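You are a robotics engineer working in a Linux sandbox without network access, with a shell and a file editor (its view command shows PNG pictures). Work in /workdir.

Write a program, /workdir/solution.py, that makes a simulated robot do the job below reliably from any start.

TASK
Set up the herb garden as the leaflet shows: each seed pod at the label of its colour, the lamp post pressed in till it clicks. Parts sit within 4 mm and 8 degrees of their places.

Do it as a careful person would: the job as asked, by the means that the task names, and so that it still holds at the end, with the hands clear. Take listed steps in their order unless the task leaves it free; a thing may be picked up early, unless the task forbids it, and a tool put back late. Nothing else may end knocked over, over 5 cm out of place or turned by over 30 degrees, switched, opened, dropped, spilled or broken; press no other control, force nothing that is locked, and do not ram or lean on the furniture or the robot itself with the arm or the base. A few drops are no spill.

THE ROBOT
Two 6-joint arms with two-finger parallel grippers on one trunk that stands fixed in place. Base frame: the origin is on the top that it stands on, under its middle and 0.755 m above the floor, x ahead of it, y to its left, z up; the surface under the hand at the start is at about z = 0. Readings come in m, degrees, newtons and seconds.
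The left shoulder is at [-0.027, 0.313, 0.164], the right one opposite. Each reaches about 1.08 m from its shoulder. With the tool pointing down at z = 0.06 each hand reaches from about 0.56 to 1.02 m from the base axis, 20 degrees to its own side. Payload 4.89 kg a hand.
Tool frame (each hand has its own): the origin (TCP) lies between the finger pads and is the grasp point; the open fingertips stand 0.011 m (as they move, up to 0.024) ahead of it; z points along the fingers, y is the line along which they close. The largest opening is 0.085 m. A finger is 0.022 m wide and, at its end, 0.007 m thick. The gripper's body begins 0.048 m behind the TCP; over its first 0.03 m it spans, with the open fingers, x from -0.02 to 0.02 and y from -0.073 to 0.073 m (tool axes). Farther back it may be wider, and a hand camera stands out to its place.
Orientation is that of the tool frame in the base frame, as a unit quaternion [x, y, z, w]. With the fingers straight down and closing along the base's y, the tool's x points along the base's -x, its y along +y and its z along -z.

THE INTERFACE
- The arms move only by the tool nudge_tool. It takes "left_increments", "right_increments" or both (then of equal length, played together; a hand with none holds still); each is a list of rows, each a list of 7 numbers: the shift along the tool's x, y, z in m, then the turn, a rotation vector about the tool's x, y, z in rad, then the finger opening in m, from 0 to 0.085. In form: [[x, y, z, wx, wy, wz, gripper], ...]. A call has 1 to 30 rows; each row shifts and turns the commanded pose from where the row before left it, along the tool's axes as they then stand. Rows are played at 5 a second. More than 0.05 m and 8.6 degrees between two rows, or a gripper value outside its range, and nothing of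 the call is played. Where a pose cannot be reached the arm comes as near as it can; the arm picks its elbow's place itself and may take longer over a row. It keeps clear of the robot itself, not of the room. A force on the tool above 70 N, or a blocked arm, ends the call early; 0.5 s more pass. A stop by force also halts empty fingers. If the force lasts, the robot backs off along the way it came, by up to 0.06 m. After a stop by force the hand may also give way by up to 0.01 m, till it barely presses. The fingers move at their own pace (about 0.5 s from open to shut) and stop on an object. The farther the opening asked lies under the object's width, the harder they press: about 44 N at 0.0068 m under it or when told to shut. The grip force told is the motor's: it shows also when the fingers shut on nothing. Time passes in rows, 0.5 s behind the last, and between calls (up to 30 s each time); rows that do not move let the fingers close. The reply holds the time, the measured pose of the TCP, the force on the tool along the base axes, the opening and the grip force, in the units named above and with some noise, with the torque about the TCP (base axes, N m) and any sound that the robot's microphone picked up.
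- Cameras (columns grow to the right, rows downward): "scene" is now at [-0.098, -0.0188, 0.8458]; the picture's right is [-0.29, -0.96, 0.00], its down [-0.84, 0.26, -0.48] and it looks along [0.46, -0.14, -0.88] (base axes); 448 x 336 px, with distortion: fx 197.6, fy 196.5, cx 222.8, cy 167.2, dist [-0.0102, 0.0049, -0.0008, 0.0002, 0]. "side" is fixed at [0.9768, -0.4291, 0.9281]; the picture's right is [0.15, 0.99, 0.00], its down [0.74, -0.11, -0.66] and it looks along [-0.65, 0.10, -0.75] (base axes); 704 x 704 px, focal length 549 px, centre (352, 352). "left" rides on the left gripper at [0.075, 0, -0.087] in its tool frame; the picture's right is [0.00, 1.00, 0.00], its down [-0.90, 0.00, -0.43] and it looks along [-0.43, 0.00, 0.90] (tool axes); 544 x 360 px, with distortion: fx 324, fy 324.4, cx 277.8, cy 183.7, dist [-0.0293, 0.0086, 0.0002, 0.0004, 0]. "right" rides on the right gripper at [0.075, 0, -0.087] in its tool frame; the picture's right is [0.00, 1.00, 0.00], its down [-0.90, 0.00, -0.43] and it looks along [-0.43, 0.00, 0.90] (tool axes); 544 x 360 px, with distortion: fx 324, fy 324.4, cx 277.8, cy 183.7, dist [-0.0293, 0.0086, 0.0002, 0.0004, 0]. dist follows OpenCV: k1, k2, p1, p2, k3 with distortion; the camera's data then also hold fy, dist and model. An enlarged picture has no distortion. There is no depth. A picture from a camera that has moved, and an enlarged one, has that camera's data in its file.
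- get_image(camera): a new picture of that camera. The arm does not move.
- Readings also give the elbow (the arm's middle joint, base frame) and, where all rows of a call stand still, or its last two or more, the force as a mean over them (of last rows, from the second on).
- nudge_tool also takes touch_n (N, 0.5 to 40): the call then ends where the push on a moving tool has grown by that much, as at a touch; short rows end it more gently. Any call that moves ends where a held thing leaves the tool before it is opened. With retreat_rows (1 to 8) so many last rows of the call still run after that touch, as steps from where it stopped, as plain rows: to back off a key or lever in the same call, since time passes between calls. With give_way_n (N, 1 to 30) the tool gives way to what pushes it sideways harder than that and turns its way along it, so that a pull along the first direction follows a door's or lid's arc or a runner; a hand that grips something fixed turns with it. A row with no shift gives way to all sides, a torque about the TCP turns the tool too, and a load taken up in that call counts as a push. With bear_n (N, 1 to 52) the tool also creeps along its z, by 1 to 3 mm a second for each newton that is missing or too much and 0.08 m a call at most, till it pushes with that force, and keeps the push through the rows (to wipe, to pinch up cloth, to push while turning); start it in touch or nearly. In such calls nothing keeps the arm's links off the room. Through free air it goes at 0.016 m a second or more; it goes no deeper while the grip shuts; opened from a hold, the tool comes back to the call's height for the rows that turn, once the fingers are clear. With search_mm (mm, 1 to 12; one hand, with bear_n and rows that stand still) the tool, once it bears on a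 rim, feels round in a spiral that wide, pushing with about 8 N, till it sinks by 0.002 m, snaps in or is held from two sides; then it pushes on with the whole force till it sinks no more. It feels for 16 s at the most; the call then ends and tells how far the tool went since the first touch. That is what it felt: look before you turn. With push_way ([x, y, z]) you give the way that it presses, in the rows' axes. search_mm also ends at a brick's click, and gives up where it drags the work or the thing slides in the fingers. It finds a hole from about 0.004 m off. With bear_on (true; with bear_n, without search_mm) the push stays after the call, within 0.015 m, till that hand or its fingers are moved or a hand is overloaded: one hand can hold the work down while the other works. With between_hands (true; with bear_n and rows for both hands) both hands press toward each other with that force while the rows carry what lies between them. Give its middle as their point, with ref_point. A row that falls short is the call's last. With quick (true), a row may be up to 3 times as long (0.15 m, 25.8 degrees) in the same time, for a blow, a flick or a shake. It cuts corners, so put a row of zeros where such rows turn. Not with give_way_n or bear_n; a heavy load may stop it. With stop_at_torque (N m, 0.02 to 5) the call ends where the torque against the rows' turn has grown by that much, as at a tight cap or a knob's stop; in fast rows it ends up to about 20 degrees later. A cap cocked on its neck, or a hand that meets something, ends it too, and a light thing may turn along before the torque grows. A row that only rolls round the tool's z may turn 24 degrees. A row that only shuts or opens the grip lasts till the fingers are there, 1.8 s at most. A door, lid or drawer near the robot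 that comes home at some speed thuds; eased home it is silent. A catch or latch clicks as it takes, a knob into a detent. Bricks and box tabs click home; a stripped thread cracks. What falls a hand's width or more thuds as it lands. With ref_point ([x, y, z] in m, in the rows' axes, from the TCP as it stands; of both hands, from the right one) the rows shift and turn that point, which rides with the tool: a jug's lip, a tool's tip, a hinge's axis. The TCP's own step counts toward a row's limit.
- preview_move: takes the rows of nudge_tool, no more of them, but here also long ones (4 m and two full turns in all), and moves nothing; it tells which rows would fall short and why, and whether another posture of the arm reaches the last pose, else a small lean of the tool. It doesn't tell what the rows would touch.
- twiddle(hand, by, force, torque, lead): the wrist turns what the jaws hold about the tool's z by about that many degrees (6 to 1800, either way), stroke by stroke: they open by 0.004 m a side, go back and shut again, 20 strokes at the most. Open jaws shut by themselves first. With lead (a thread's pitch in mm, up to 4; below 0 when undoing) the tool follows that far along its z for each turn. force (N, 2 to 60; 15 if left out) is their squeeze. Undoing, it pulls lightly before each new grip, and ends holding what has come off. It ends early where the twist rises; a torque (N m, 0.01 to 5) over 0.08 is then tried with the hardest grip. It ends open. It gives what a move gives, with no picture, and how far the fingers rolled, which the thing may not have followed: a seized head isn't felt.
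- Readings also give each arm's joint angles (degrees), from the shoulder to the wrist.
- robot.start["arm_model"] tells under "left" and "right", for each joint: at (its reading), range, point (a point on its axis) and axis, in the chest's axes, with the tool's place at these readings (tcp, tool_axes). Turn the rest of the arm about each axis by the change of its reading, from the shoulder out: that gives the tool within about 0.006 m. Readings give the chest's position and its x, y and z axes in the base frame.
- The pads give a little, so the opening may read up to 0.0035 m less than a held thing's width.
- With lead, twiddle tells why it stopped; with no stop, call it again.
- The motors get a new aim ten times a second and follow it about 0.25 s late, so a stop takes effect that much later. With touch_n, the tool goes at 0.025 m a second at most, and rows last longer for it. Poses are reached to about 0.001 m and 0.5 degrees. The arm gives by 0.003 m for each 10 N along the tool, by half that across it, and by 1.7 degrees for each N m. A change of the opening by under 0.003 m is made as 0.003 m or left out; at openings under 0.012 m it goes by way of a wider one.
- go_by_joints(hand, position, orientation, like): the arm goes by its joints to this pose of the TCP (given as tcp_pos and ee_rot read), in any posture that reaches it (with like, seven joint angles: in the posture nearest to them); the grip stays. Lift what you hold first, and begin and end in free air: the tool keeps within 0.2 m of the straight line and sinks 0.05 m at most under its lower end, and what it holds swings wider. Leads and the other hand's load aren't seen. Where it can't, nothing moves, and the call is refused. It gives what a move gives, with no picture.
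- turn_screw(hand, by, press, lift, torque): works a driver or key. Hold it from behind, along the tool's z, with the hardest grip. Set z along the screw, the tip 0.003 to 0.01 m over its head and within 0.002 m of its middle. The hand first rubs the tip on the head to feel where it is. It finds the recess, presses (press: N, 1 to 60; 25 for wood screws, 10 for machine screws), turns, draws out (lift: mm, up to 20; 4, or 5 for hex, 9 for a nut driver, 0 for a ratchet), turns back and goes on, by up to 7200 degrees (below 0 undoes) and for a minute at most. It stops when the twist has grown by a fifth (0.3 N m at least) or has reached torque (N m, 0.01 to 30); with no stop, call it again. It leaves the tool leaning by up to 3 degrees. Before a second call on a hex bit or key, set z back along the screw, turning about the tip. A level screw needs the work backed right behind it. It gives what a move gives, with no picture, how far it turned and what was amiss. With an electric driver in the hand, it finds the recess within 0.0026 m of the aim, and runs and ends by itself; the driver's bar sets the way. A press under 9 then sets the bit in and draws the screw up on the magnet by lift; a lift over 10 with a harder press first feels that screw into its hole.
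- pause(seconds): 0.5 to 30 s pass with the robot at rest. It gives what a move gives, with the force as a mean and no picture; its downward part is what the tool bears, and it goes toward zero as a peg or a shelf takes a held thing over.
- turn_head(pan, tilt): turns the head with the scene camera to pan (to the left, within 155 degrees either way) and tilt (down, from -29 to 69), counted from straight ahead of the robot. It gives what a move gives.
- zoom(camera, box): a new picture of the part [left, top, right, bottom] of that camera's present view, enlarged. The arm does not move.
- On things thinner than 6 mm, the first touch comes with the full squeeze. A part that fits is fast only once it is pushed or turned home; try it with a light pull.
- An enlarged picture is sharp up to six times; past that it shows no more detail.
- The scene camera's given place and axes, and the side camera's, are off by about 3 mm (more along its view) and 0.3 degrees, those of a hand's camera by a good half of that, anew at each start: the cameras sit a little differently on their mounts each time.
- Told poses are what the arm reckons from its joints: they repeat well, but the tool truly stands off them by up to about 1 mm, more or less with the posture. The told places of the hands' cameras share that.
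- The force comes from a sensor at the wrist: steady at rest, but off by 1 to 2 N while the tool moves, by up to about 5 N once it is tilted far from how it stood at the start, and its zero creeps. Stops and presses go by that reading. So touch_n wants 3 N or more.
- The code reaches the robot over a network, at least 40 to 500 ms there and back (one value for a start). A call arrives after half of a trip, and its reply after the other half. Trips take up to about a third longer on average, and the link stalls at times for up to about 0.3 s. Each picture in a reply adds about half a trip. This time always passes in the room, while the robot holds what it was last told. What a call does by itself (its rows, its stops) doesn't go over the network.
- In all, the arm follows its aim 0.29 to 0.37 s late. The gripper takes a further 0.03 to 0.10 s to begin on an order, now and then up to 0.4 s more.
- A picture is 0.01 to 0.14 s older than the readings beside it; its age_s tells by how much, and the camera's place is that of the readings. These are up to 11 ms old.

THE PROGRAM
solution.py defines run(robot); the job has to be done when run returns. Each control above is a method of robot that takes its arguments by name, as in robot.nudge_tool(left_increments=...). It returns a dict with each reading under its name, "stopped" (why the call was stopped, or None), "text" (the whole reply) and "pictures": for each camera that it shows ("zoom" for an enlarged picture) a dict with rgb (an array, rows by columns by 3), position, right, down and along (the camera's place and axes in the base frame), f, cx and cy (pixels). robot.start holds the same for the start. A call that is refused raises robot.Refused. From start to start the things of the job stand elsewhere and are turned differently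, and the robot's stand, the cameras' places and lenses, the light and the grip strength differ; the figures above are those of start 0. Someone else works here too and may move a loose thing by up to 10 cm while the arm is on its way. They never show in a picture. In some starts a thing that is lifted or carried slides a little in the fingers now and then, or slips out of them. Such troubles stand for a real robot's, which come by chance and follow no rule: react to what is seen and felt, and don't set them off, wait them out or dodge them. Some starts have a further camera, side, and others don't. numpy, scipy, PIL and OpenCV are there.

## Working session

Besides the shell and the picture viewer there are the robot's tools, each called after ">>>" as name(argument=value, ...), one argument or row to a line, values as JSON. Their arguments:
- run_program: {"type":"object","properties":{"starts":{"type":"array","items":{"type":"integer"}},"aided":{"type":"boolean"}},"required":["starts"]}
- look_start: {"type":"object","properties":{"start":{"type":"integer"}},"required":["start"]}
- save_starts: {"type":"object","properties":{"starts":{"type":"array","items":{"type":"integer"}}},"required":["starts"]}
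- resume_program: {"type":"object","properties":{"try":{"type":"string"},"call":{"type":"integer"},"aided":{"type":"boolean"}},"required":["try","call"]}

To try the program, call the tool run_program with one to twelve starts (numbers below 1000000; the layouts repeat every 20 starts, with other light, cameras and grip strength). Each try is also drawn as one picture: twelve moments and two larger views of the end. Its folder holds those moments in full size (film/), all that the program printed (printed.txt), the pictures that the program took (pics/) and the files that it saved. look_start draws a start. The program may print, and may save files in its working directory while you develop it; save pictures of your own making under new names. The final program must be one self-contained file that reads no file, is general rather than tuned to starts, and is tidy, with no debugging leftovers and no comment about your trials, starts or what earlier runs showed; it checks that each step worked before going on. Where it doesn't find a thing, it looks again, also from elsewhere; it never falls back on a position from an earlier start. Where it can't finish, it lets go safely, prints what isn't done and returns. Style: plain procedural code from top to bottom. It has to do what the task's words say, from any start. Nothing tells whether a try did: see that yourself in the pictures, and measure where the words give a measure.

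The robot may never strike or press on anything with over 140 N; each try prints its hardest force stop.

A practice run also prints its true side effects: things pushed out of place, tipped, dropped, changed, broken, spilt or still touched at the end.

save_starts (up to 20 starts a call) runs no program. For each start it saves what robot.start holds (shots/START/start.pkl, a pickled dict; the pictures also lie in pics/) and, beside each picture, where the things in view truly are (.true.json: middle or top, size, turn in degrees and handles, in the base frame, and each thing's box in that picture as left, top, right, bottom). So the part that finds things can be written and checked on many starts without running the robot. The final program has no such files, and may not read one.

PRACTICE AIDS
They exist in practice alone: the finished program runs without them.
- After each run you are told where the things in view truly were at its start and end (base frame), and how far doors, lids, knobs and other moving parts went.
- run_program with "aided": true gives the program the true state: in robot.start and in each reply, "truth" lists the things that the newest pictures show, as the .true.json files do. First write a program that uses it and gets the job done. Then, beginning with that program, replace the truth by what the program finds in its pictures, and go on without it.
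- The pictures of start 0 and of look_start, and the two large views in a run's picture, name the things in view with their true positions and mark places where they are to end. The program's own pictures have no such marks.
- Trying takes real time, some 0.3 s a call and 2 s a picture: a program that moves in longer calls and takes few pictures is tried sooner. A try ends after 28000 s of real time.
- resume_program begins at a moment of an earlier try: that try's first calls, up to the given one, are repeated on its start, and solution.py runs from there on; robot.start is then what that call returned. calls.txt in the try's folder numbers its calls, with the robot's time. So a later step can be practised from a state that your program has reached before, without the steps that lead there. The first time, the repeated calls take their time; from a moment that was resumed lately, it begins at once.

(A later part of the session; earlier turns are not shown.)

```bash
cd /workdir; wc -l src/*.py solution.py; cat build.sh
```

```text
   463 src/a_vision.py
   209 src/b_motion.py
   437 src/c_task.py
   589 src/d_work.py
  1738 solution.py
  3436 total
#!/bin/bash
# ./build.sh [clean | extra dev file]  ; lines ending in '# dbg' are dropped from the clean build
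cd /workdir
if [ "$1" = clean ]; then cat src/[a-z]_*.py | grep -v '# dbg$' > solution.py
else cat src/[a-z]_*.py $1 dev/debug.py > solution.py; fi
python3 -m py_compile solution.py
```

```bash
cd /workdir; cat src/a_vision.py
```

```text
"""Set up the herb garden as the leaflet shows.

Lengths are in mm, angles in degrees, and poses are 4 x 4 matrices in the base frame. Parts are found
by matching the edges of their shapes in the hand cameras' pictures.
"""
import collections
import functools
import itertools
import re

import cv2
import numpy as np
from scipy.spatial.transform import Rotation


# ---------------------------------------------------------------- poses

def pose(point=(0, 0, 0), yaw=0, pitch=0, roll=0):
    result = np.eye(4)
    result[:3, :3] = Rotation.from_euler("ZYX", [yaw, pitch, roll], degrees=True).as_matrix()
    result[:3, 3] = point
    return result


def twist(step):
    """The pose for a shift (first three numbers) and a rotation vector (last three)."""
    result = pose(step[:3])
    result[:3, :3] = Rotation.from_rotvec(step[3:], degrees=True).as_matrix()
    return result


def untwist(frame):
    return np.r_[frame[:3, 3], Rotation.from_matrix(frame[:3, :3]).as_rotvec(degrees=True)]


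def inverse(frame):
    return np.linalg.inv(frame)


def carried(frame, points):
    return np.asarray(points, float) @ frame[:3, :3].T + frame[:3, 3]


def shifted(frame, by):
    result = frame.copy()
    result[:3, 3] += by
    return result


def raised(frame, by):
    return shifted(frame, (0, 0, by))


def yaw_of(frame):
    return np.degrees(np.arctan2(frame[1, 0], frame[0, 0]))


def tilt_of(frame):
    return np.degrees(np.arccos(np.clip(frame[2, 2], -1, 1)))


def wrapped(angle):
    return (angle + 180) % 360 - 180


def apart(one, other):
    """The level distance between two poses."""
    return np.linalg.norm(one[:2, 3] - other[:2, 3])


# ---------------------------------------------------------------- shapes

def line(start, end, pitch):
    """Points along a straight edge, each followed by the edge's direction."""
    start, span = np.array(start, float), np.subtract(end, start)
    count = max(3, int(np.linalg.norm(span) / pitch))
    points = start + (np.arange(count)[:, None] + 0.5) / count * span
    return np.c_[points, np.tile(span / np.linalg.norm(span), (count, 1))]


def ring(radius, z, pitch, x=0, y=0):
    angle = np.linspace(0, 2 * np.pi, max(12, int(2 * np.pi * radius / pitch)), endpoint=False)
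    cos, sin = np.cos(angle), np.sin(angle)
    return np.c_[x + radius * cos, y + radius * sin, z + 0 * cos, -sin, cos, 0 * cos]


def rectangle(x0, x1, y0, y1, z, pitch, corner=0.5):
    return np.vstack([line((x0 + corner, y, z), (x1 - corner, y, z), pitch) for y in (y0, y1)]
                     + [line((x, y0 + corner, z), (x, y1 - corner, z), pitch) for x in (x0, x1)])


def box_edges(x0, x1, y0, y1, z0, z1, pitch):
    return np.vstack([rectangle(x0, x1, y0, y1, z, pitch) for z in (z0, z1)]
                     + [line((x, y, z0), (x, y, z1), pitch) for x in (x0, x1) for y in (y0, y1)])


def tube_edges(outer_x, outer_y, inner_x, inner_y, z, pitch, x=0, y=0):
    return np.vstack([rectangle(x - half_x, x + half_x, y - half_y, y + half_y, z, pitch, corner=1)
                      for half_x, half_y in ((outer_x, outer_y), (inner_x, inner_y))])


def tube_walls(outer_x, outer_y, inner_x, inner_y, z0, z1):
    return [(-outer_x, outer_x, -outer_y, -inner_y, z0, z1), (-outer_x, outer_x, inner_y, outer_y, z0, z1),
            (-outer_x, -inner_x, -outer_y, outer_y, z0, z1), (inner_x, outer_x, -outer_y, outer_y, z0, z1)]


def box(x0, x1, y0, y1, z0, z1):
    """A convex solid: one row (outward normal, distance from the origin) for each face."""
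    return np.tile(np.c_[np.vstack([np.eye(3), -np.eye(3)]), [x1, y1, z1, -x0, -y0, -z0]], (3, 1))


def cone(r0, z0, r1, z1):
    angle = np.arange(16) * np.pi / 8
    slope = (r1 - r0) / (z1 - z0)
    sides = np.c_[np.cos(angle), np.sin(angle), np.full(16, -slope), np.full(16, 0.98 * (r0 - slope * z0))]
    return np.vstack([sides / np.hypot(1, slope), [0, 0, 1, z1], [0, 0, -1, -z0]])


def shape(edges, boxes=(), cones=(), flanks=None, **facts):
    """A part: its sharp edges, the solids that fill it, and the round flanks that show an outline."""
    return dict(edges=np.vstack(edges), solids=np.array([box(*b) for b in boxes] + [cone(*c) for c in cones]),
                flanks=cones if flanks is None else flanks, **facts)


def solids_at(solids, frame):
    normals = solids[..., :3] @ frame[:3, :3].T
    return np.concatenate([normals, solids[..., 3:] + normals @ frame[:3, 3:]], -1)


HOLES = [(x, 17.8) for x in (-112, -56, 0, 56, 112)]
GAUGE_HOLE = (84, -13.2)
SOCKET = (0, 74)
PEN = (-95, -12)
NOTHING = np.zeros((0, 18, 4))

# Each part's origin is under its middle (the lamp's is under its sleeve); its x runs along the tank.
# "size" is its radius seen from above, "period" the turn after which it looks the same (0 if round).
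SHAPES = {
    "tank": shape(
        [rectangle(-150.2, 150.2, -60.15, 60.15, 74.5, 6, corner=8),
         rectangle(-146.1, 146.1, -56.1, 56.1, 74.5, 14, corner=4),
         rectangle(-149.3, 149.3, -59.3, 59.3, 0.3, 10, corner=8),
         tube_edges(12.25, 10.25, 8.3, 6.3, 60, 2.5, *SOCKET), tube_edges(24.1, 19.1, 20.6, 15.6, 15.8, 9, *PEN)],
        [*tube_walls(149.8, 59.8, 146.1, 56.1, 0, 74.5), (-12.2, 12.2, 59, 84.2, 10, 60)],
        size=162, height=76, period=360),
    "pen": shape(
        [tube_edges(23.8, 19, 20.9, 15.6, z, 1.5) for z in (7.8, 15.8)], tube_walls(23.8, 19, 20.9, 15.6, 7.8, 15.8),
        size=30, height=16, period=180),
    "socket": shape(
        [tube_edges(12.25, 10.25, 8.35, 6.4, 60, 1)], [(-12.2, 12.2, -10.2, 10.2, 10, 60)],
        size=16, height=60, period=180),
    "circulator": shape(
        [rectangle(-20, 20, -15, 15, 1.2, 2.5, corner=1), rectangle(-19.75, 19.75, -14.6, 14.6, 27.6, 2.5, corner=1),
         ring(5, 36.8, 2), ring(5, 28, 2)]
        + [line((x, y, 1), (x, y, 27), 2.5) for x in (-19.65, 19.65) for y in (-14.65, 14.65)],
        [(-19.7, 19.7, -14.7, 14.7, 1, 27.6)], [(5, 27.6, 5, 37)], size=25, height=38, period=180),
    "deck": shape(
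        [rectangle(-150.2, 150.2, -60.1, 60.1, 11, 6, corner=3), rectangle(-150.2, 150.2, -60.1, 60.1, 6, 18, corner=3),
         ring(6.7, 11, 1.2, *GAUGE_HOLE)]
        + [ring(17, 11, 3.5, *hole) for hole in HOLES]
        + [line((x + side, -52, 26), (x + side, -40, 26), 3) for x, _ in HOLES for side in (-22.9, 22.9)],
        [(-143.7, 143.7, -53.7, 53.7, 0, 6), (-150.2, 150.2, -60.1, 60.1, 6, 11), (-137, 137, -55, -37, 11, 26)],
        size=162, height=26, period=360),
    "gauge": shape(
        [ring(7, 65, 1.2), ring(9.5, 50, 1.5), ring(6.1, 0.3, 1.2), ring(9.4, 61.4, 3)],
        cones=[(6.12, 0, 6.12, 50), (9.5, 50, 9.5, 61.4), (9.5, 61.4, 7, 65)], size=10, height=65, period=0),
    "basket": shape(
        [ring(17.4, 47, 3), ring(14.5, 47, 3), ring(21.4, 37, 3), ring(21.4, 34, 3), ring(11.7, 0, 3)],
        cones=[(11.7, 0, 16.5, 34), (21.4, 34, 21.4, 37), (17.4, 37, 17.4, 47)], size=22, height=47, period=0),
    "pod": shape(
        [ring(11.55, 56, 2), ring(4, 56, 1.5), ring(12.4, 33.5, 2), ring(8.55, 0, 2)],
        cones=[(8.55, 0, 12.2, 33.5), (12.4, 33.5, 12.4, 55)], size=13, height=56, period=0),
    "dome": shape(
        [ring(17.95, 31.85, 2), ring(21.2, 0.3, 3.5)], flanks=[(21.2, 0, 20.9, 24)],
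        cones=[(21.2, 0, 20.9, 24), (20.9, 24, 18, 32), (18, 32, 6, 36)], size=21, height=36, period=0),
    "post": shape(
        [rectangle(-7.85, 7.85, -5.85, 5.85, z, 1.5) for z in (0, 190)]
        + [line((x, y, 0), (x, y, 190), 6) for x in (-7.9, 7.9) for y in (-5.9, 5.9)],
        [(-8, 8, -6, 6, 0, 190)], size=10, height=190, period=180),
    "lamp": shape(
        [rectangle(-134.4, 134.4, -73.1, -37.4, z, 7, corner=3) for z in (25.2, 32.2)]
        + [rectangle(-11.4, 11.4, -9.4, 9.4, 0, 1.5), line((-10, 9.5, 33.5), (10, 9.5, 33.5), 1.5)]
        + [line((x, -36, 33.5), (x, 7, 33.5), 2.5) for x in (-11.35, 11.35)]
        + [line((x, y, 0), (x, y, 22), 2.5) for x in (-11.4, 11.4) for y in (-9.4, 9.4)],
        [(-134.4, 134.4, -73.1, -37.4, 25.2, 32.2), (-11.35, 11.35, -38, 9.5, 22, 33.5), (-11.4, 11.4, -9.4, 9.4, 0, 22)],
        size=154, height=34, period=360, middle=(0, -55, 29)),
}


def is_small(kind):
    return max(SHAPES[kind]["size"], SHAPES[kind]["height"]) < 100


def middle_of(kind, frame):
    return carried(frame, SHAPES[kind].get("middle", (0, 0, SHAPES[kind]["height"] / 2)))


def length_of(kind, frame):
    """The direction in which a part is longest."""
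    return frame[:3, 0 if SHAPES[kind]["size"] > 100 else 2]


@functools.lru_cache
def bulk(kind):
    """Points on a part's edges and all through it. The tank counts as full."""
    part = SHAPES[kind]
    points = np.vstack([part["edges"][:, :3], (0, 0, 0), (0, 0, part["height"])])
    axes = [np.linspace(low, high, int((high - low) / 9) + 2) for low, high in zip(points.min(0), points.max(0))]
    mesh = np.array(list(itertools.product(*axes)))
    return np.vstack([points, mesh[abs(mesh[:, 1]) < 61 if kind == "tank" else gaps(mesh, part["solids"]).min(1) < 0.5]])


def gaps(points, solids):
    """How far each point lies outside each solid."""
    heights = (points @ solids[..., :3].reshape(-1, 3).T).reshape(len(points), *solids.shape[:2])
    return (heights - solids[..., 3]).max(2)


def fingertip(width):
    """How far the fingertips stand ahead of the TCP at this opening."""
    return np.sqrt(57.5 ** 2 - (width / 2 - 5.7) ** 2) - 33


def finger_boxes(width):
    """Pads, fingers and links at this opening, as boxes in the tool frame."""
    half, tip = width / 2, fingertip(width)
    boxes = [(-11, 11, half, half + 7, tip - 38, tip), (-8, 8, half + 7, half + 13, tip - 38, tip - 6),
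             (-14, 14, half, half + 32, tip - 58, tip - 39)]
    return boxes + [(x0, x1, -y1, -y0, z0, z1) for x0, x1, y0, y1, z0, z1 in boxes]


# ---------------------------------------------------------------- matching shapes in pictures

def make_view(shot, mount, fingers):
    """A picture with its camera's pose, its colour gradients and the fingers that stand in it."""
    told = pose(1000 * np.asarray(shot["position"]))
    told[:3, :3] = Rotation.from_matrix(np.c_[shot["right"], shot["down"], shot["along"]]).as_matrix()
    smooth = cv2.GaussianBlur(shot["rgb"].astype(np.float32), (0, 0), 0.8)
    du, dv = (cv2.Sobel(smooth, cv2.CV_32F, *order) / 8 for order in ((1, 0), (0, 1)))
    tensor = np.dstack([(du * du - dv * dv).sum(2), 2 * (du * dv).sum(2), (du * du + dv * dv).sum(2)])
    return dict(told=told, eye=told @ mount, f=shot["f"], centre=np.array([shot["cx"], shot["cy"]]) - 0.5,
                smooth=smooth, tensor=tensor, grain=max(1.0, np.sqrt(np.percentile(tensor[..., 2], 30))),
                fingers=fingers, responses={})


def project(view, points):
    local = carried(inverse(view["eye"]), points)
    return view["centre"] + view["f"] * local[..., :2] / np.maximum(local[..., 2:], 1)


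def on_level(view, pixels, height):
    """Where the rays through these pixels meet a level plane."""
    rays = np.c_[(pixels - view["centre"]) / view["f"], np.ones(len(pixels))] @ view["eye"][:3, :3].T
    return view["eye"][:3, 3] + rays * (height - view["eye"][2, 3]) / np.minimum(rays[:, 2:], -0.3)


def changes(view, earlier):
    """The view with only those edges that lie where it differs from an earlier one from the same place."""
    now, marks, differences = view["smooth"], np.float32([(0, 0), (500, 0), (0, 300), (500, 300)]), []
    warp = cv2.getPerspectiveTransform(np.float32(project(earlier, on_level(view, marks, 30))), marks)
    for matrix in (warp, np.eye(3)):
        then = cv2.warpPerspective(earlier["smooth"], matrix, now.shape[1::-1], borderMode=cv2.BORDER_REPLICATE)
        then = np.minimum(then * np.median((now + 1) / (then + 1), axis=(0, 1)), 255)
        differences.append(np.maximum(cv2.erode(then, None) - now, now - cv2.dilate(then, None)).max(2))
    changed = cv2.dilate(cv2.erode(np.uint8(np.minimum(*differences) > 10), None), None, iterations=7)
    return dict(view, tensor=view["tensor"] * changed[..., None], responses={})


def inside(view, pixels, margin=3):
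    return ((pixels > margin) & (pixels < np.array(view["smooth"].shape[1::-1]) - 1 - margin)).all(-1)


def sample(image, pixels):
    pixels = np.float32(pixels)
    return cv2.remap(image, pixels[..., 0], pixels[..., 1], cv2.INTER_LINEAR, borderMode=cv2.BORDER_REPLICATE)


def hidden(points, eye, solids, margin):
    """Which points lie behind any of the solids, these being grown by the margin."""
    at_eye = solids[..., :3] @ eye - solids[..., 3] - margin
    change = (points @ solids[..., :3].reshape(-1, 3).T).reshape(len(points), *solids.shape[:2])
    change -= solids[..., :3] @ eye
    share = -at_eye / np.where(abs(change) < 1e-9, 1e-9, change)
    entry = np.where(change < 0, share, 0).max(2)
    leave = np.minimum(np.where(change >= 0, share, 1).min(2), 1)
    return (entry < leave).any(1)


def outline(view, kind, frame, others=NOTHING):
    """The edge points of a part that the camera would see, and their directions."""
    part = SHAPES[kind]
    eye = carried(inverse(frame), view["eye"][:3, 3])
    edges = [part["edges"]]
    for r0, z0, r1, z1 in part["flanks"]:
        cosine = (r0 + (r1 - r0) / (z1 - z0) * (eye[2] - z0)) / max(np.hypot(*eye[:2]), 1e-6)
        if abs(cosine) < 0.9 and z1 - z0 > 5:
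            for angle in np.arctan2(eye[1], eye[0]) + np.arccos(cosine) * np.array([1, -1]):
                cos, sin = np.cos(angle), np.sin(angle)
                edges.append(line((r0 * cos, r0 * sin, z0), (r1 * cos, r1 * sin, z1), 2.5))
    edges = np.vstack(edges)
    sight = edges[:, :3] - eye
    keep = abs((sight * edges[:, 3:]).sum(1)) < 0.985 * np.linalg.norm(sight, axis=1)
    # The dome is clear, and the lamp's edges are so round that only its outline is sharp.
    if kind != "dome":
        keep &= ~hidden(edges[:, :3] + sight * (kind == "lamp"), eye, part["solids"], -0.4)
    points = carried(frame, edges[keep, :3])
    keep_too = ~hidden(points, view["eye"][:3, 3], others, -0.3)
    return points[keep_too], edges[keep, 3:][keep_too] @ frame[:3, :3].T


def across(view, points, directions):
    """The pixels of edge points, and the unit normals of the edges there."""
    pixels = project(view, points)
    along = project(view, points + 0.1 * directions) - pixels
    along /= np.linalg.norm(along, axis=1, keepdims=True) + 1e-12
    return pixels, np.c_[-along[:, 1], along[:, 0]]


def nearest_edges(view, kind, frame, reach, others):
    """For each visible edge point of the part: the normal in the picture, how many pixels along it
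    a like edge lies (within reach, in mm), whether there is one, and the pixels per mm there."""
    points, directions = outline(view, kind, frame, others)
    pixels, normals = across(view, points, directions)
    keep = inside(view, pixels) & ~hidden(points, view["eye"][:3, 3], view["fingers"], 0.7)
    points, pixels, normals = points[keep], pixels[keep], normals[keep]
    if len(points) == 0:
        return points, normals, np.zeros(0), np.zeros(0, bool), np.zeros(0)
    scale = view["f"] / carried(inverse(view["eye"]), points)[:, 2]
    span = np.clip(reach * scale, 1.5, 20)[:, None]
    steps = np.arange(-np.ceil(span.max()) - 0.5, span.max() + 1, 0.5)
    tensor = sample(view["tensor"], pixels[:, None] + steps[:, None] * normals[:, None])
    double = np.c_[normals[:, 0] ** 2 - normals[:, 1] ** 2, 2 * normals[:, 0] * normals[:, 1]]
    power = np.sqrt(np.maximum((tensor[..., :2] * double[:, None]).sum(2), 0))
    before, here, after = power[:, :-2], power[:, 1:-1], power[:, 2:]
    peak = ((here >= before) & (here > after) & (here > 2 * view["grain"]) & (abs(steps[1:-1]) <= span)
            & (here ** 2 > 0.7 * tensor[:, 1:-1, 2]))
    merit = peak * here / (here + 6 * view["grain"]) * np.exp(-(steps[1:-1] / span) ** 2)
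    best = np.arange(len(points)), merit.argmax(1)
    bend = np.minimum(before[best] - 2 * here[best] + after[best], -1e-6)
    offsets = steps[1:-1][best[1]] + np.clip(0.25 * (before[best] - after[best]) / bend, -0.3, 0.3)
    return points, normals, offsets, peak[best], scale


def leverage(view, points, normals, pivot):
    """How many pixels edge points move along their normals for each mm and degree of a twist at the pivot."""
    local = carried(inverse(view["eye"]), points)
    depth = local[:, 2:]
    push = view["f"] / depth * np.c_[normals, -(normals * local[:, :2]).sum(1, keepdims=True) / depth]
    push = push @ view["eye"][:3, :3].T @ pivot[:3, :3]
    return np.c_[push, np.radians(np.cross(carried(inverse(pivot), points), push))]


def solve(rows, offsets, found, tolerance, so_far, spread):
    """A robust least-squares step that keeps the sum of all steps within about the spread."""
    weights, step = found * 1.0, np.zeros(len(spread))
    for _ in range(4):
        weighted = rows.T * weights
        step = np.linalg.solve(weighted @ rows + np.diag(spread ** -2.0), weighted @ offsets - so_far / spread ** 2)
        weights = found / (1 + ((offsets - rows @ step) / tolerance) ** 2)
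    return step


def confirmed(view, kind, frame, others):
    """For each edge point of the part that the view should show: whether it does, and the outward normal there."""
    points, normals, offsets, found, scale = nearest_edges(view, kind, frame, 0.6, others)
    outward = np.sign(((project(view, points) - project(view, middle_of(kind, frame))) * normals).sum(1, keepdims=True))
    return found & (abs(offsets) < np.maximum(0.8, 0.5 * scale)), outward * normals


def all_round(view, kind, frame, others):
    """The share of the part's edges that is confirmed on the side where that is least."""
    shown, normals = confirmed(view, kind, frame, others)
    weights = np.maximum(normals @ ring(1, 0, 1)[:, :2].T - 0.5, 0)
    return (shown @ weights / (weights.sum(0) + 1)).min()


def fit(views, kind, frame, spread, reach=2.0, others=NOTHING, pivot=None, least=0.35):
    """Refine a part's pose in one or more views. The spread says how far it may shift along and turn about the
    pivot's axes. Returns the pose and the share of its visible edges (at least so many of all) that is confirmed."""
    pivot = pose(middle_of(kind, frame)) if pivot is None else pivot
    spread, total, moved = np.array(spread, float), np.zeros(6), frame
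    for span in (reach, 0.7 * reach, 0.5 * reach, 0.8, 0.5):
        matches = [(view, *nearest_edges(view, kind, moved, span, others)) for view in views]
        columns = zip(*[(leverage(view, points, normals, pivot), *rest) for view, points, normals, *rest in matches])
        rows, offsets, found, scale = (np.concatenate(column) for column in columns)
        if found.sum() < 12:
            return frame, 0.0
        total += solve(rows, offsets, found, np.maximum(0.4, 0.35 * span * scale), total, spread)
        moved = pivot @ twist(total) @ inverse(pivot) @ frame
    shown = np.concatenate([confirmed(view, kind, moved, others)[0] for view in views])
    return moved, shown.sum() / max(len(shown), least * len(views) * len(SHAPES[kind]["edges"]))


def responses(view, blur):
    """For eight edge directions: how clearly such an edge lies within so many pixels of each pixel."""
    if blur not in view["responses"]:
        tensor = view["tensor"]
        soft = tensor[..., :2] / (tensor[..., 2:] + (3 * view["grain"]) ** 2)
        kernel = cv2.getStructuringElement(cv2.MORPH_ELLIPSE, (2 * blur + 1, 2 * blur + 1))
        maps = np.array([cv2.dilate(np.maximum(soft @ np.float32([np.cos(a), np.sin(a)]), 0) ** 2, kernel)
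                         for a in np.arange(8) * np.pi / 4])
        maps -= 0.6 * maps.mean(0)
        maps[:, [0, -1]] = maps[:, :, [0, -1]] = 0
        view["responses"][blur] = maps
    return view["responses"][blur]


def votes(view, kind, frame, shifts, pitch, others):
    """How well the picture agrees with the part at this pose under each of the shifts."""
    points, directions = outline(view, kind, frame, others)
    if len(points) < 12:
        return np.zeros(len(shifts))
    every, camera = -(-len(points) // 90), inverse(view["eye"])
    points, directions = points[::every], directions[::every]
    normals = across(view, points, directions)[1]
    bins = np.round(np.arctan2(normals[:, 1], normals[:, 0]) / (np.pi / 8)).astype(int) % 8
    depth = max(50, carried(camera, middle_of(kind, frame))[2])
    maps = responses(view, int(np.clip(round(0.5 * pitch * view["f"] / depth), 1, 8)))
    x, y, z = (np.float32(carried(camera, points))[None] + np.float32(shifts @ camera[:3, :3].T)[:, None]).T
    zoom = np.float32(view["f"]) / np.maximum(z, 1)
    u = np.clip(x * zoom + np.float32(view["centre"][0] + 0.5), 0, maps.shape[2] - 1).astype(np.int32)
    v = np.clip(y * zoom + np.float32(view["centre"][1] + 0.5), 0, maps.shape[1] - 1).astype(np.int32)
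    return maps[bins[:, None], v, u].mean(0)


def sweep(views, kind, frames, shifts, pitch, others=NOTHING):
    """Try the part at each of the frames under each of the shifts. Yields distinct poses, the best first."""
    part, ranked = SHAPES[kind], []
    for frame in frames:
        scores = sum(votes(view, kind, frame, shifts, pitch, others) for view in views)
        for _ in range(4):
            best = scores.argmax()
            ranked += [(scores[best], shifted(frame, shifts[best]))] * bool(scores[best] > 0)
            scores[np.linalg.norm(shifts - shifts[best], axis=1) < 3 * pitch] = 0
    marks, given = [(0, 0, 0), (0, 0, part["height"]), (part["size"] if part["period"] else 0, 0, 0)], np.zeros((0, 3, 3))
    for _, frame in sorted(ranked, key=lambda entry: -entry[0]):
        if (abs(given - carried(frame, marks)).max((1, 2)) > 2.5 * pitch).all():
            given = np.concatenate([given, [carried(frame, marks)]])
            yield frame


def leading(count, items):
    return list(itertools.islice(items, count))


def grid(half, pitch, first=(1, 0, 0), second=(0, 1, 0)):
    steps = np.arange(-(half // pitch), half // pitch + 1) * pitch
    return np.array([a * np.array(first) + b * np.array(second) for a in steps for b in steps], float)


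def scan(view, kind, rest, near=None):
    """The places for parts of a kind that rest like this, turned any way, the likeliest first: in all the picture,
    or only near the given points."""
    part, upright = SHAPES[kind], tilt_of(rest) < 1
    length = part["size"] if upright else max(part["size"], part["height"] / 2)
    pitch, tile = (8, 240) if length > 100 else (5, 150) if length > 50 else (3, 90)
    period = part["period"] if upright else 360
    yaws = np.linspace(0, period, int(period / np.degrees(1.2 * pitch / length)) or 1, endpoint=False)
    edges = np.argwhere(view["tensor"][..., 2] > (2 * view["grain"]) ** 2)[:, ::-1]
    tiles = tile * np.unique(np.round(on_level(view, edges, middle_of(kind, rest)[2])[:, :2] / tile), axis=0)
    frames = [pose((*middle, 0), yaw) @ rest for middle in tiles for yaw in yaws
              if near is None or np.linalg.norm(near[:, :2] - middle, axis=1).min() < 0.75 * tile]
    return sweep([view], kind, frames, grid(tile / 2, pitch), pitch)
```

```bash
cd /workdir; cat src/b_motion.py
```

```text
# ---------------------------------------------------------------- arms and cameras

SIDES = {"left": 1, "right": -1}
WRIST_BACK, WRIST_LINK, WRIST_ASIDE, WRIST_RADIUS = 242, 100, 134, 62
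WIDE = 85
# At this height the empty hand crosses over everything.
HIGH = 285
NOMINAL_CAMERA = pose((75, 0, -87)) @ pose(pitch=-25.59) @ pose(yaw=90)
state = {}


class Unfinished(Exception):
    """The job cannot go on."""


def begin(robot):
    start = robot.start
    if RESUME: state.update(robot=robot, reading=robot.pause(seconds=0.5)); return  # dbg
    state.update(robot=robot, reading=start, lens=start["pictures"], mount={hand: np.eye(4) for hand in SIDES},
                 opening={hand: WIDE for hand in SIDES}, loose={hand: [] for hand in SIDES},
                 spots={hand: [] for hand in SIDES}, calibrated=[], busy=None, clicked=False,
                 placed={"tank": dict(kind="tank", offset=pose()), "pen": dict(kind="pen", offset=pose((*PEN, 0))),
                         "socket": dict(kind="socket", offset=pose((*SOCKET, 0)))})
    state["aim"] = {hand: measured(hand) for hand in SIDES}
    state["base"] = {hand: 1000 * np.add(start["arm_model"][hand]["point"][0], start["chest position"])[:2]
                     for hand in SIDES}


def measured(hand):
    result = pose(1000 * np.array(state["reading"][hand + "_tcp_pos"]))
    result[:3, :3] = Rotation.from_quat(state["reading"][hand + "_ee_rot"]).as_matrix()
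    return result


def width_of(hand):
    return 1000 * state["reading"][hand + "_width"]


def tool(point, yaw=0, lean=0):
    """A hand that points down. With a lean it tips about its closing line, the wrist away from the camera."""
    return pose(point, yaw, lean) @ np.diag([-1.0, 1, -1, 1])


def from_base(hand, frame):
    return carried(frame, (0, 0, -WRIST_BACK))[:2] - state["base"][hand]


def arm_bearing(hand, frame):
    x, y = from_base(hand, frame)
    return np.degrees(np.arctan2(y, x) + SIDES[hand] * np.arcsin(min(1, WRIST_ASIDE / np.hypot(x, y))))


def wrist_turn(hand, frame):
    """How far the last joint stands from the middle of its range."""
    return wrapped(np.degrees(np.arctan2(-frame[0, 1], frame[1, 1])) - arm_bearing(hand, frame))


def arm_normal(hand, frame):
    bearing = np.radians(arm_bearing(hand, frame))
    return np.array([-np.sin(bearing), np.cos(bearing), 0])


def wrist_joints(hand, frame):
    """The middles of the wrist's three housings."""
    normal, centre = arm_normal(hand, frame), carried(frame, (0, 0, -WRIST_BACK))
    back = np.cross(normal, frame[:3, 2])
    first = centre + WRIST_LINK * back / np.linalg.norm(back)
    return np.array([centre, first, first + SIDES[hand] * WRIST_ASIDE * normal])


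def between(hand, first, last, stride, turn):
    """Poses from the first to the last: round the arm's base, and turning the way that the last joint allows."""
    spin = wrist_turn(hand, last) + arm_bearing(hand, last) - wrist_turn(hand, first) - arm_bearing(hand, first)
    tip = np.r_[0, 0, 0, untwist(inverse(pose(yaw=spin) @ first) @ last)[3:]]
    near, far = (complex(*from_base(hand, frame)) for frame in (first, last))
    count = max(1, int(np.ceil(max(abs(spin) / turn, np.linalg.norm((last - first)[:3, 3]) / stride))))
    while True:
        path = [first]
        for share in np.arange(1, count + 1) / count:
            onward = pose(yaw=share * spin) @ first @ twist(share * tip)
            wrist = near * (far / near) ** share
            onward[:2, 3] += (wrist.real, wrist.imag) - from_base(hand, onward)
            onward[2, 3] = first[2, 3] + share * (last[2, 3] - first[2, 3])
            path.append(onward)
        steps = np.array([untwist(inverse(one) @ other) for one, other in zip(path, path[1:])])
        if (np.linalg.norm(steps.reshape(-1, 2, 3), axis=2) <= (stride, turn)).all():
            return path, steps
        count += 1 + count // 10


def rows_through(hand, targets, stride, turn=8.0, rest=1):
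    rows, opening = [], state["opening"][hand] / 1000
    for first, last in zip([state["aim"][hand], *targets], targets):
        steps = np.vstack([between(hand, first, last, stride, turn)[1], np.zeros((rest, 6))])
        rows += np.c_[steps[:, :3] / 1000, np.radians(steps[:, 3:]), np.full(len(steps), opening)].tolist()
    return rows


def play(hand, rows, **options):
    """Play rows, and draw the pose that is taken to be commanded toward the measured one.
    Returns whether all rows ran without a stop."""
    done = True
    for first in range(0, len(rows), 30):
        try:
            reading = state["robot"].nudge_tool(**{hand + "_increments": rows[first:first + 30]}, **options)
            state.update(reading=reading, clicked=state["clicked"] or bool(re.search("heard:.*(snap|click)", reading["text"])))
            done = not reading["stopped"] and "out of reach" not in reading["text"]
        except state["robot"].Refused:
            done = False
        if not done:
            break
    shift, turn = untwist(inverse(state["aim"][hand]) @ measured(hand)).reshape(2, 3)
    state["aim"][hand] = state["aim"][hand] @ twist(np.r_[shift * (0.6 if done and np.linalg.norm(shift) < 1.5 else 1),
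                                                          turn * (0.3 if np.linalg.norm(turn) < 0.8 else 1)])
    return done


def move(hand, *targets, opening=None, stride=40, **options):
    """Move through the targets, by so many mm a row. Returns whether the hand got there."""
    if opening is not None:
        state["opening"][hand] = opening
    rows = rows_through(hand, targets, stride)
    state["aim"][hand] = targets[-1]
    return play(hand, rows, **options)


def set_fingers(hand, opening):
    state["opening"][hand] = opening
    play(hand, [[0.0] * 6 + [opening / 1000]] * 3)


def reachable(hand, targets):
    rows = rows_through(hand, targets, 130, turn=45, rest=0)
    try:
        return "every row is in reach" in state["robot"].preview_move(**{hand + "_increments": rows})["text"]
    except state["robot"].Refused:
        return False


def camera_of(hand):
    return measured(hand) @ NOMINAL_CAMERA @ state["mount"][hand]


def look(hand, points=None, margin=25):
    """A view from the hand's camera: all of it, or enlarged round the given points."""
    lens = state["lens"][hand]
    size = np.array(lens["rgb"].shape[1::-1], float)
    middle, half = size / 2, size / 2
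    if points is not None:
        pixels = project(dict(eye=camera_of(hand), f=lens["f"], centre=np.array([lens["cx"], lens["cy"]])), points)
        low, high = pixels.min(0) - margin, pixels.max(0) + margin
        half = size / 2 * np.clip(((high - low) / size).max(), 0.2, 1)
        middle = np.clip((low + high) / 2, half, size - half)
    window = [int(round(value)) for value in (*(middle - half), *(middle + half))]
    shot = state["robot"].zoom(camera=hand, box=window)["pictures"]["zoom"]
    fingers = solids_at(np.array([box(*b) for b in finger_boxes(width_of(hand))]), measured(hand))
    return make_view(shot, state["mount"][hand], fingers)


def viewing(point, distance, yaw, lean=25.59):
    """The hand's pose at which its camera looks at the point from that far. By default it looks straight down."""
    camera = tool((0, 0, 0), yaw, lean) @ NOMINAL_CAMERA
    return tool(np.array(point) - distance * camera[:3, 2] - camera[:3, 3], yaw, lean)


def in_reach(hand, frame):
    return (255 < np.linalg.norm(from_base(hand, frame)) < 800 and abs(wrist_turn(hand, frame)) < 165
            and abs(arm_normal(hand, frame) @ frame[:3, 2]) < 0.85)


def turn_between(hand, one, other):
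    return abs(wrist_turn(hand, one) + arm_bearing(hand, one) - wrist_turn(hand, other) - arm_bearing(hand, other))


def way_over(start, end, height=HIGH):
    """The poses of a way that rises to the height, crosses and comes down."""
    if apart(start, end) < 12 and np.linalg.norm(untwist(inverse(start) @ end)[3:]) < 10:
        return [end]
    return ([raised(start, height - start[2, 3])] * bool(start[2, 3] < height - 1)
            + [raised(end, height - end[2, 3])] * bool(end[2, 3] < height - 1) + [end])


def travel(hand, end, opening, height=HIGH):
    return move(hand, *way_over(state["aim"][hand], end, height), opening=opening)


def park(hand):
    x, y = state["base"][hand] + ((270, 140) if hand == "left" else (140, -500))
    travel(hand, tool((x, y, 350)), WIDE, 330)


def stand_over(hand, point, distance, yaws, lean=25.59):
    """Bring the camera to look at the point, with the first of these turns of the hand that the arm reaches."""
    for slant in (lean, lean + 12, lean - 12):
        for yaw in yaws:
            target = viewing(point, distance, yaw, slant)
            way = way_over(state["aim"][hand], target)
            if in_reach(hand, target) and reachable(hand, way) and move(hand, *way, opening=WIDE):
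                return True
    return False


def near_turns(hand, yaw=None):
    """Turns of the hand all round, beginning with the given or the present one."""
    if yaw is None:
        yaw = np.degrees(np.arctan2(-state["aim"][hand][0, 1], state["aim"][hand][1, 1]))
    return [yaw + step for step in sorted(range(-150, 181, 30), key=abs)]
```

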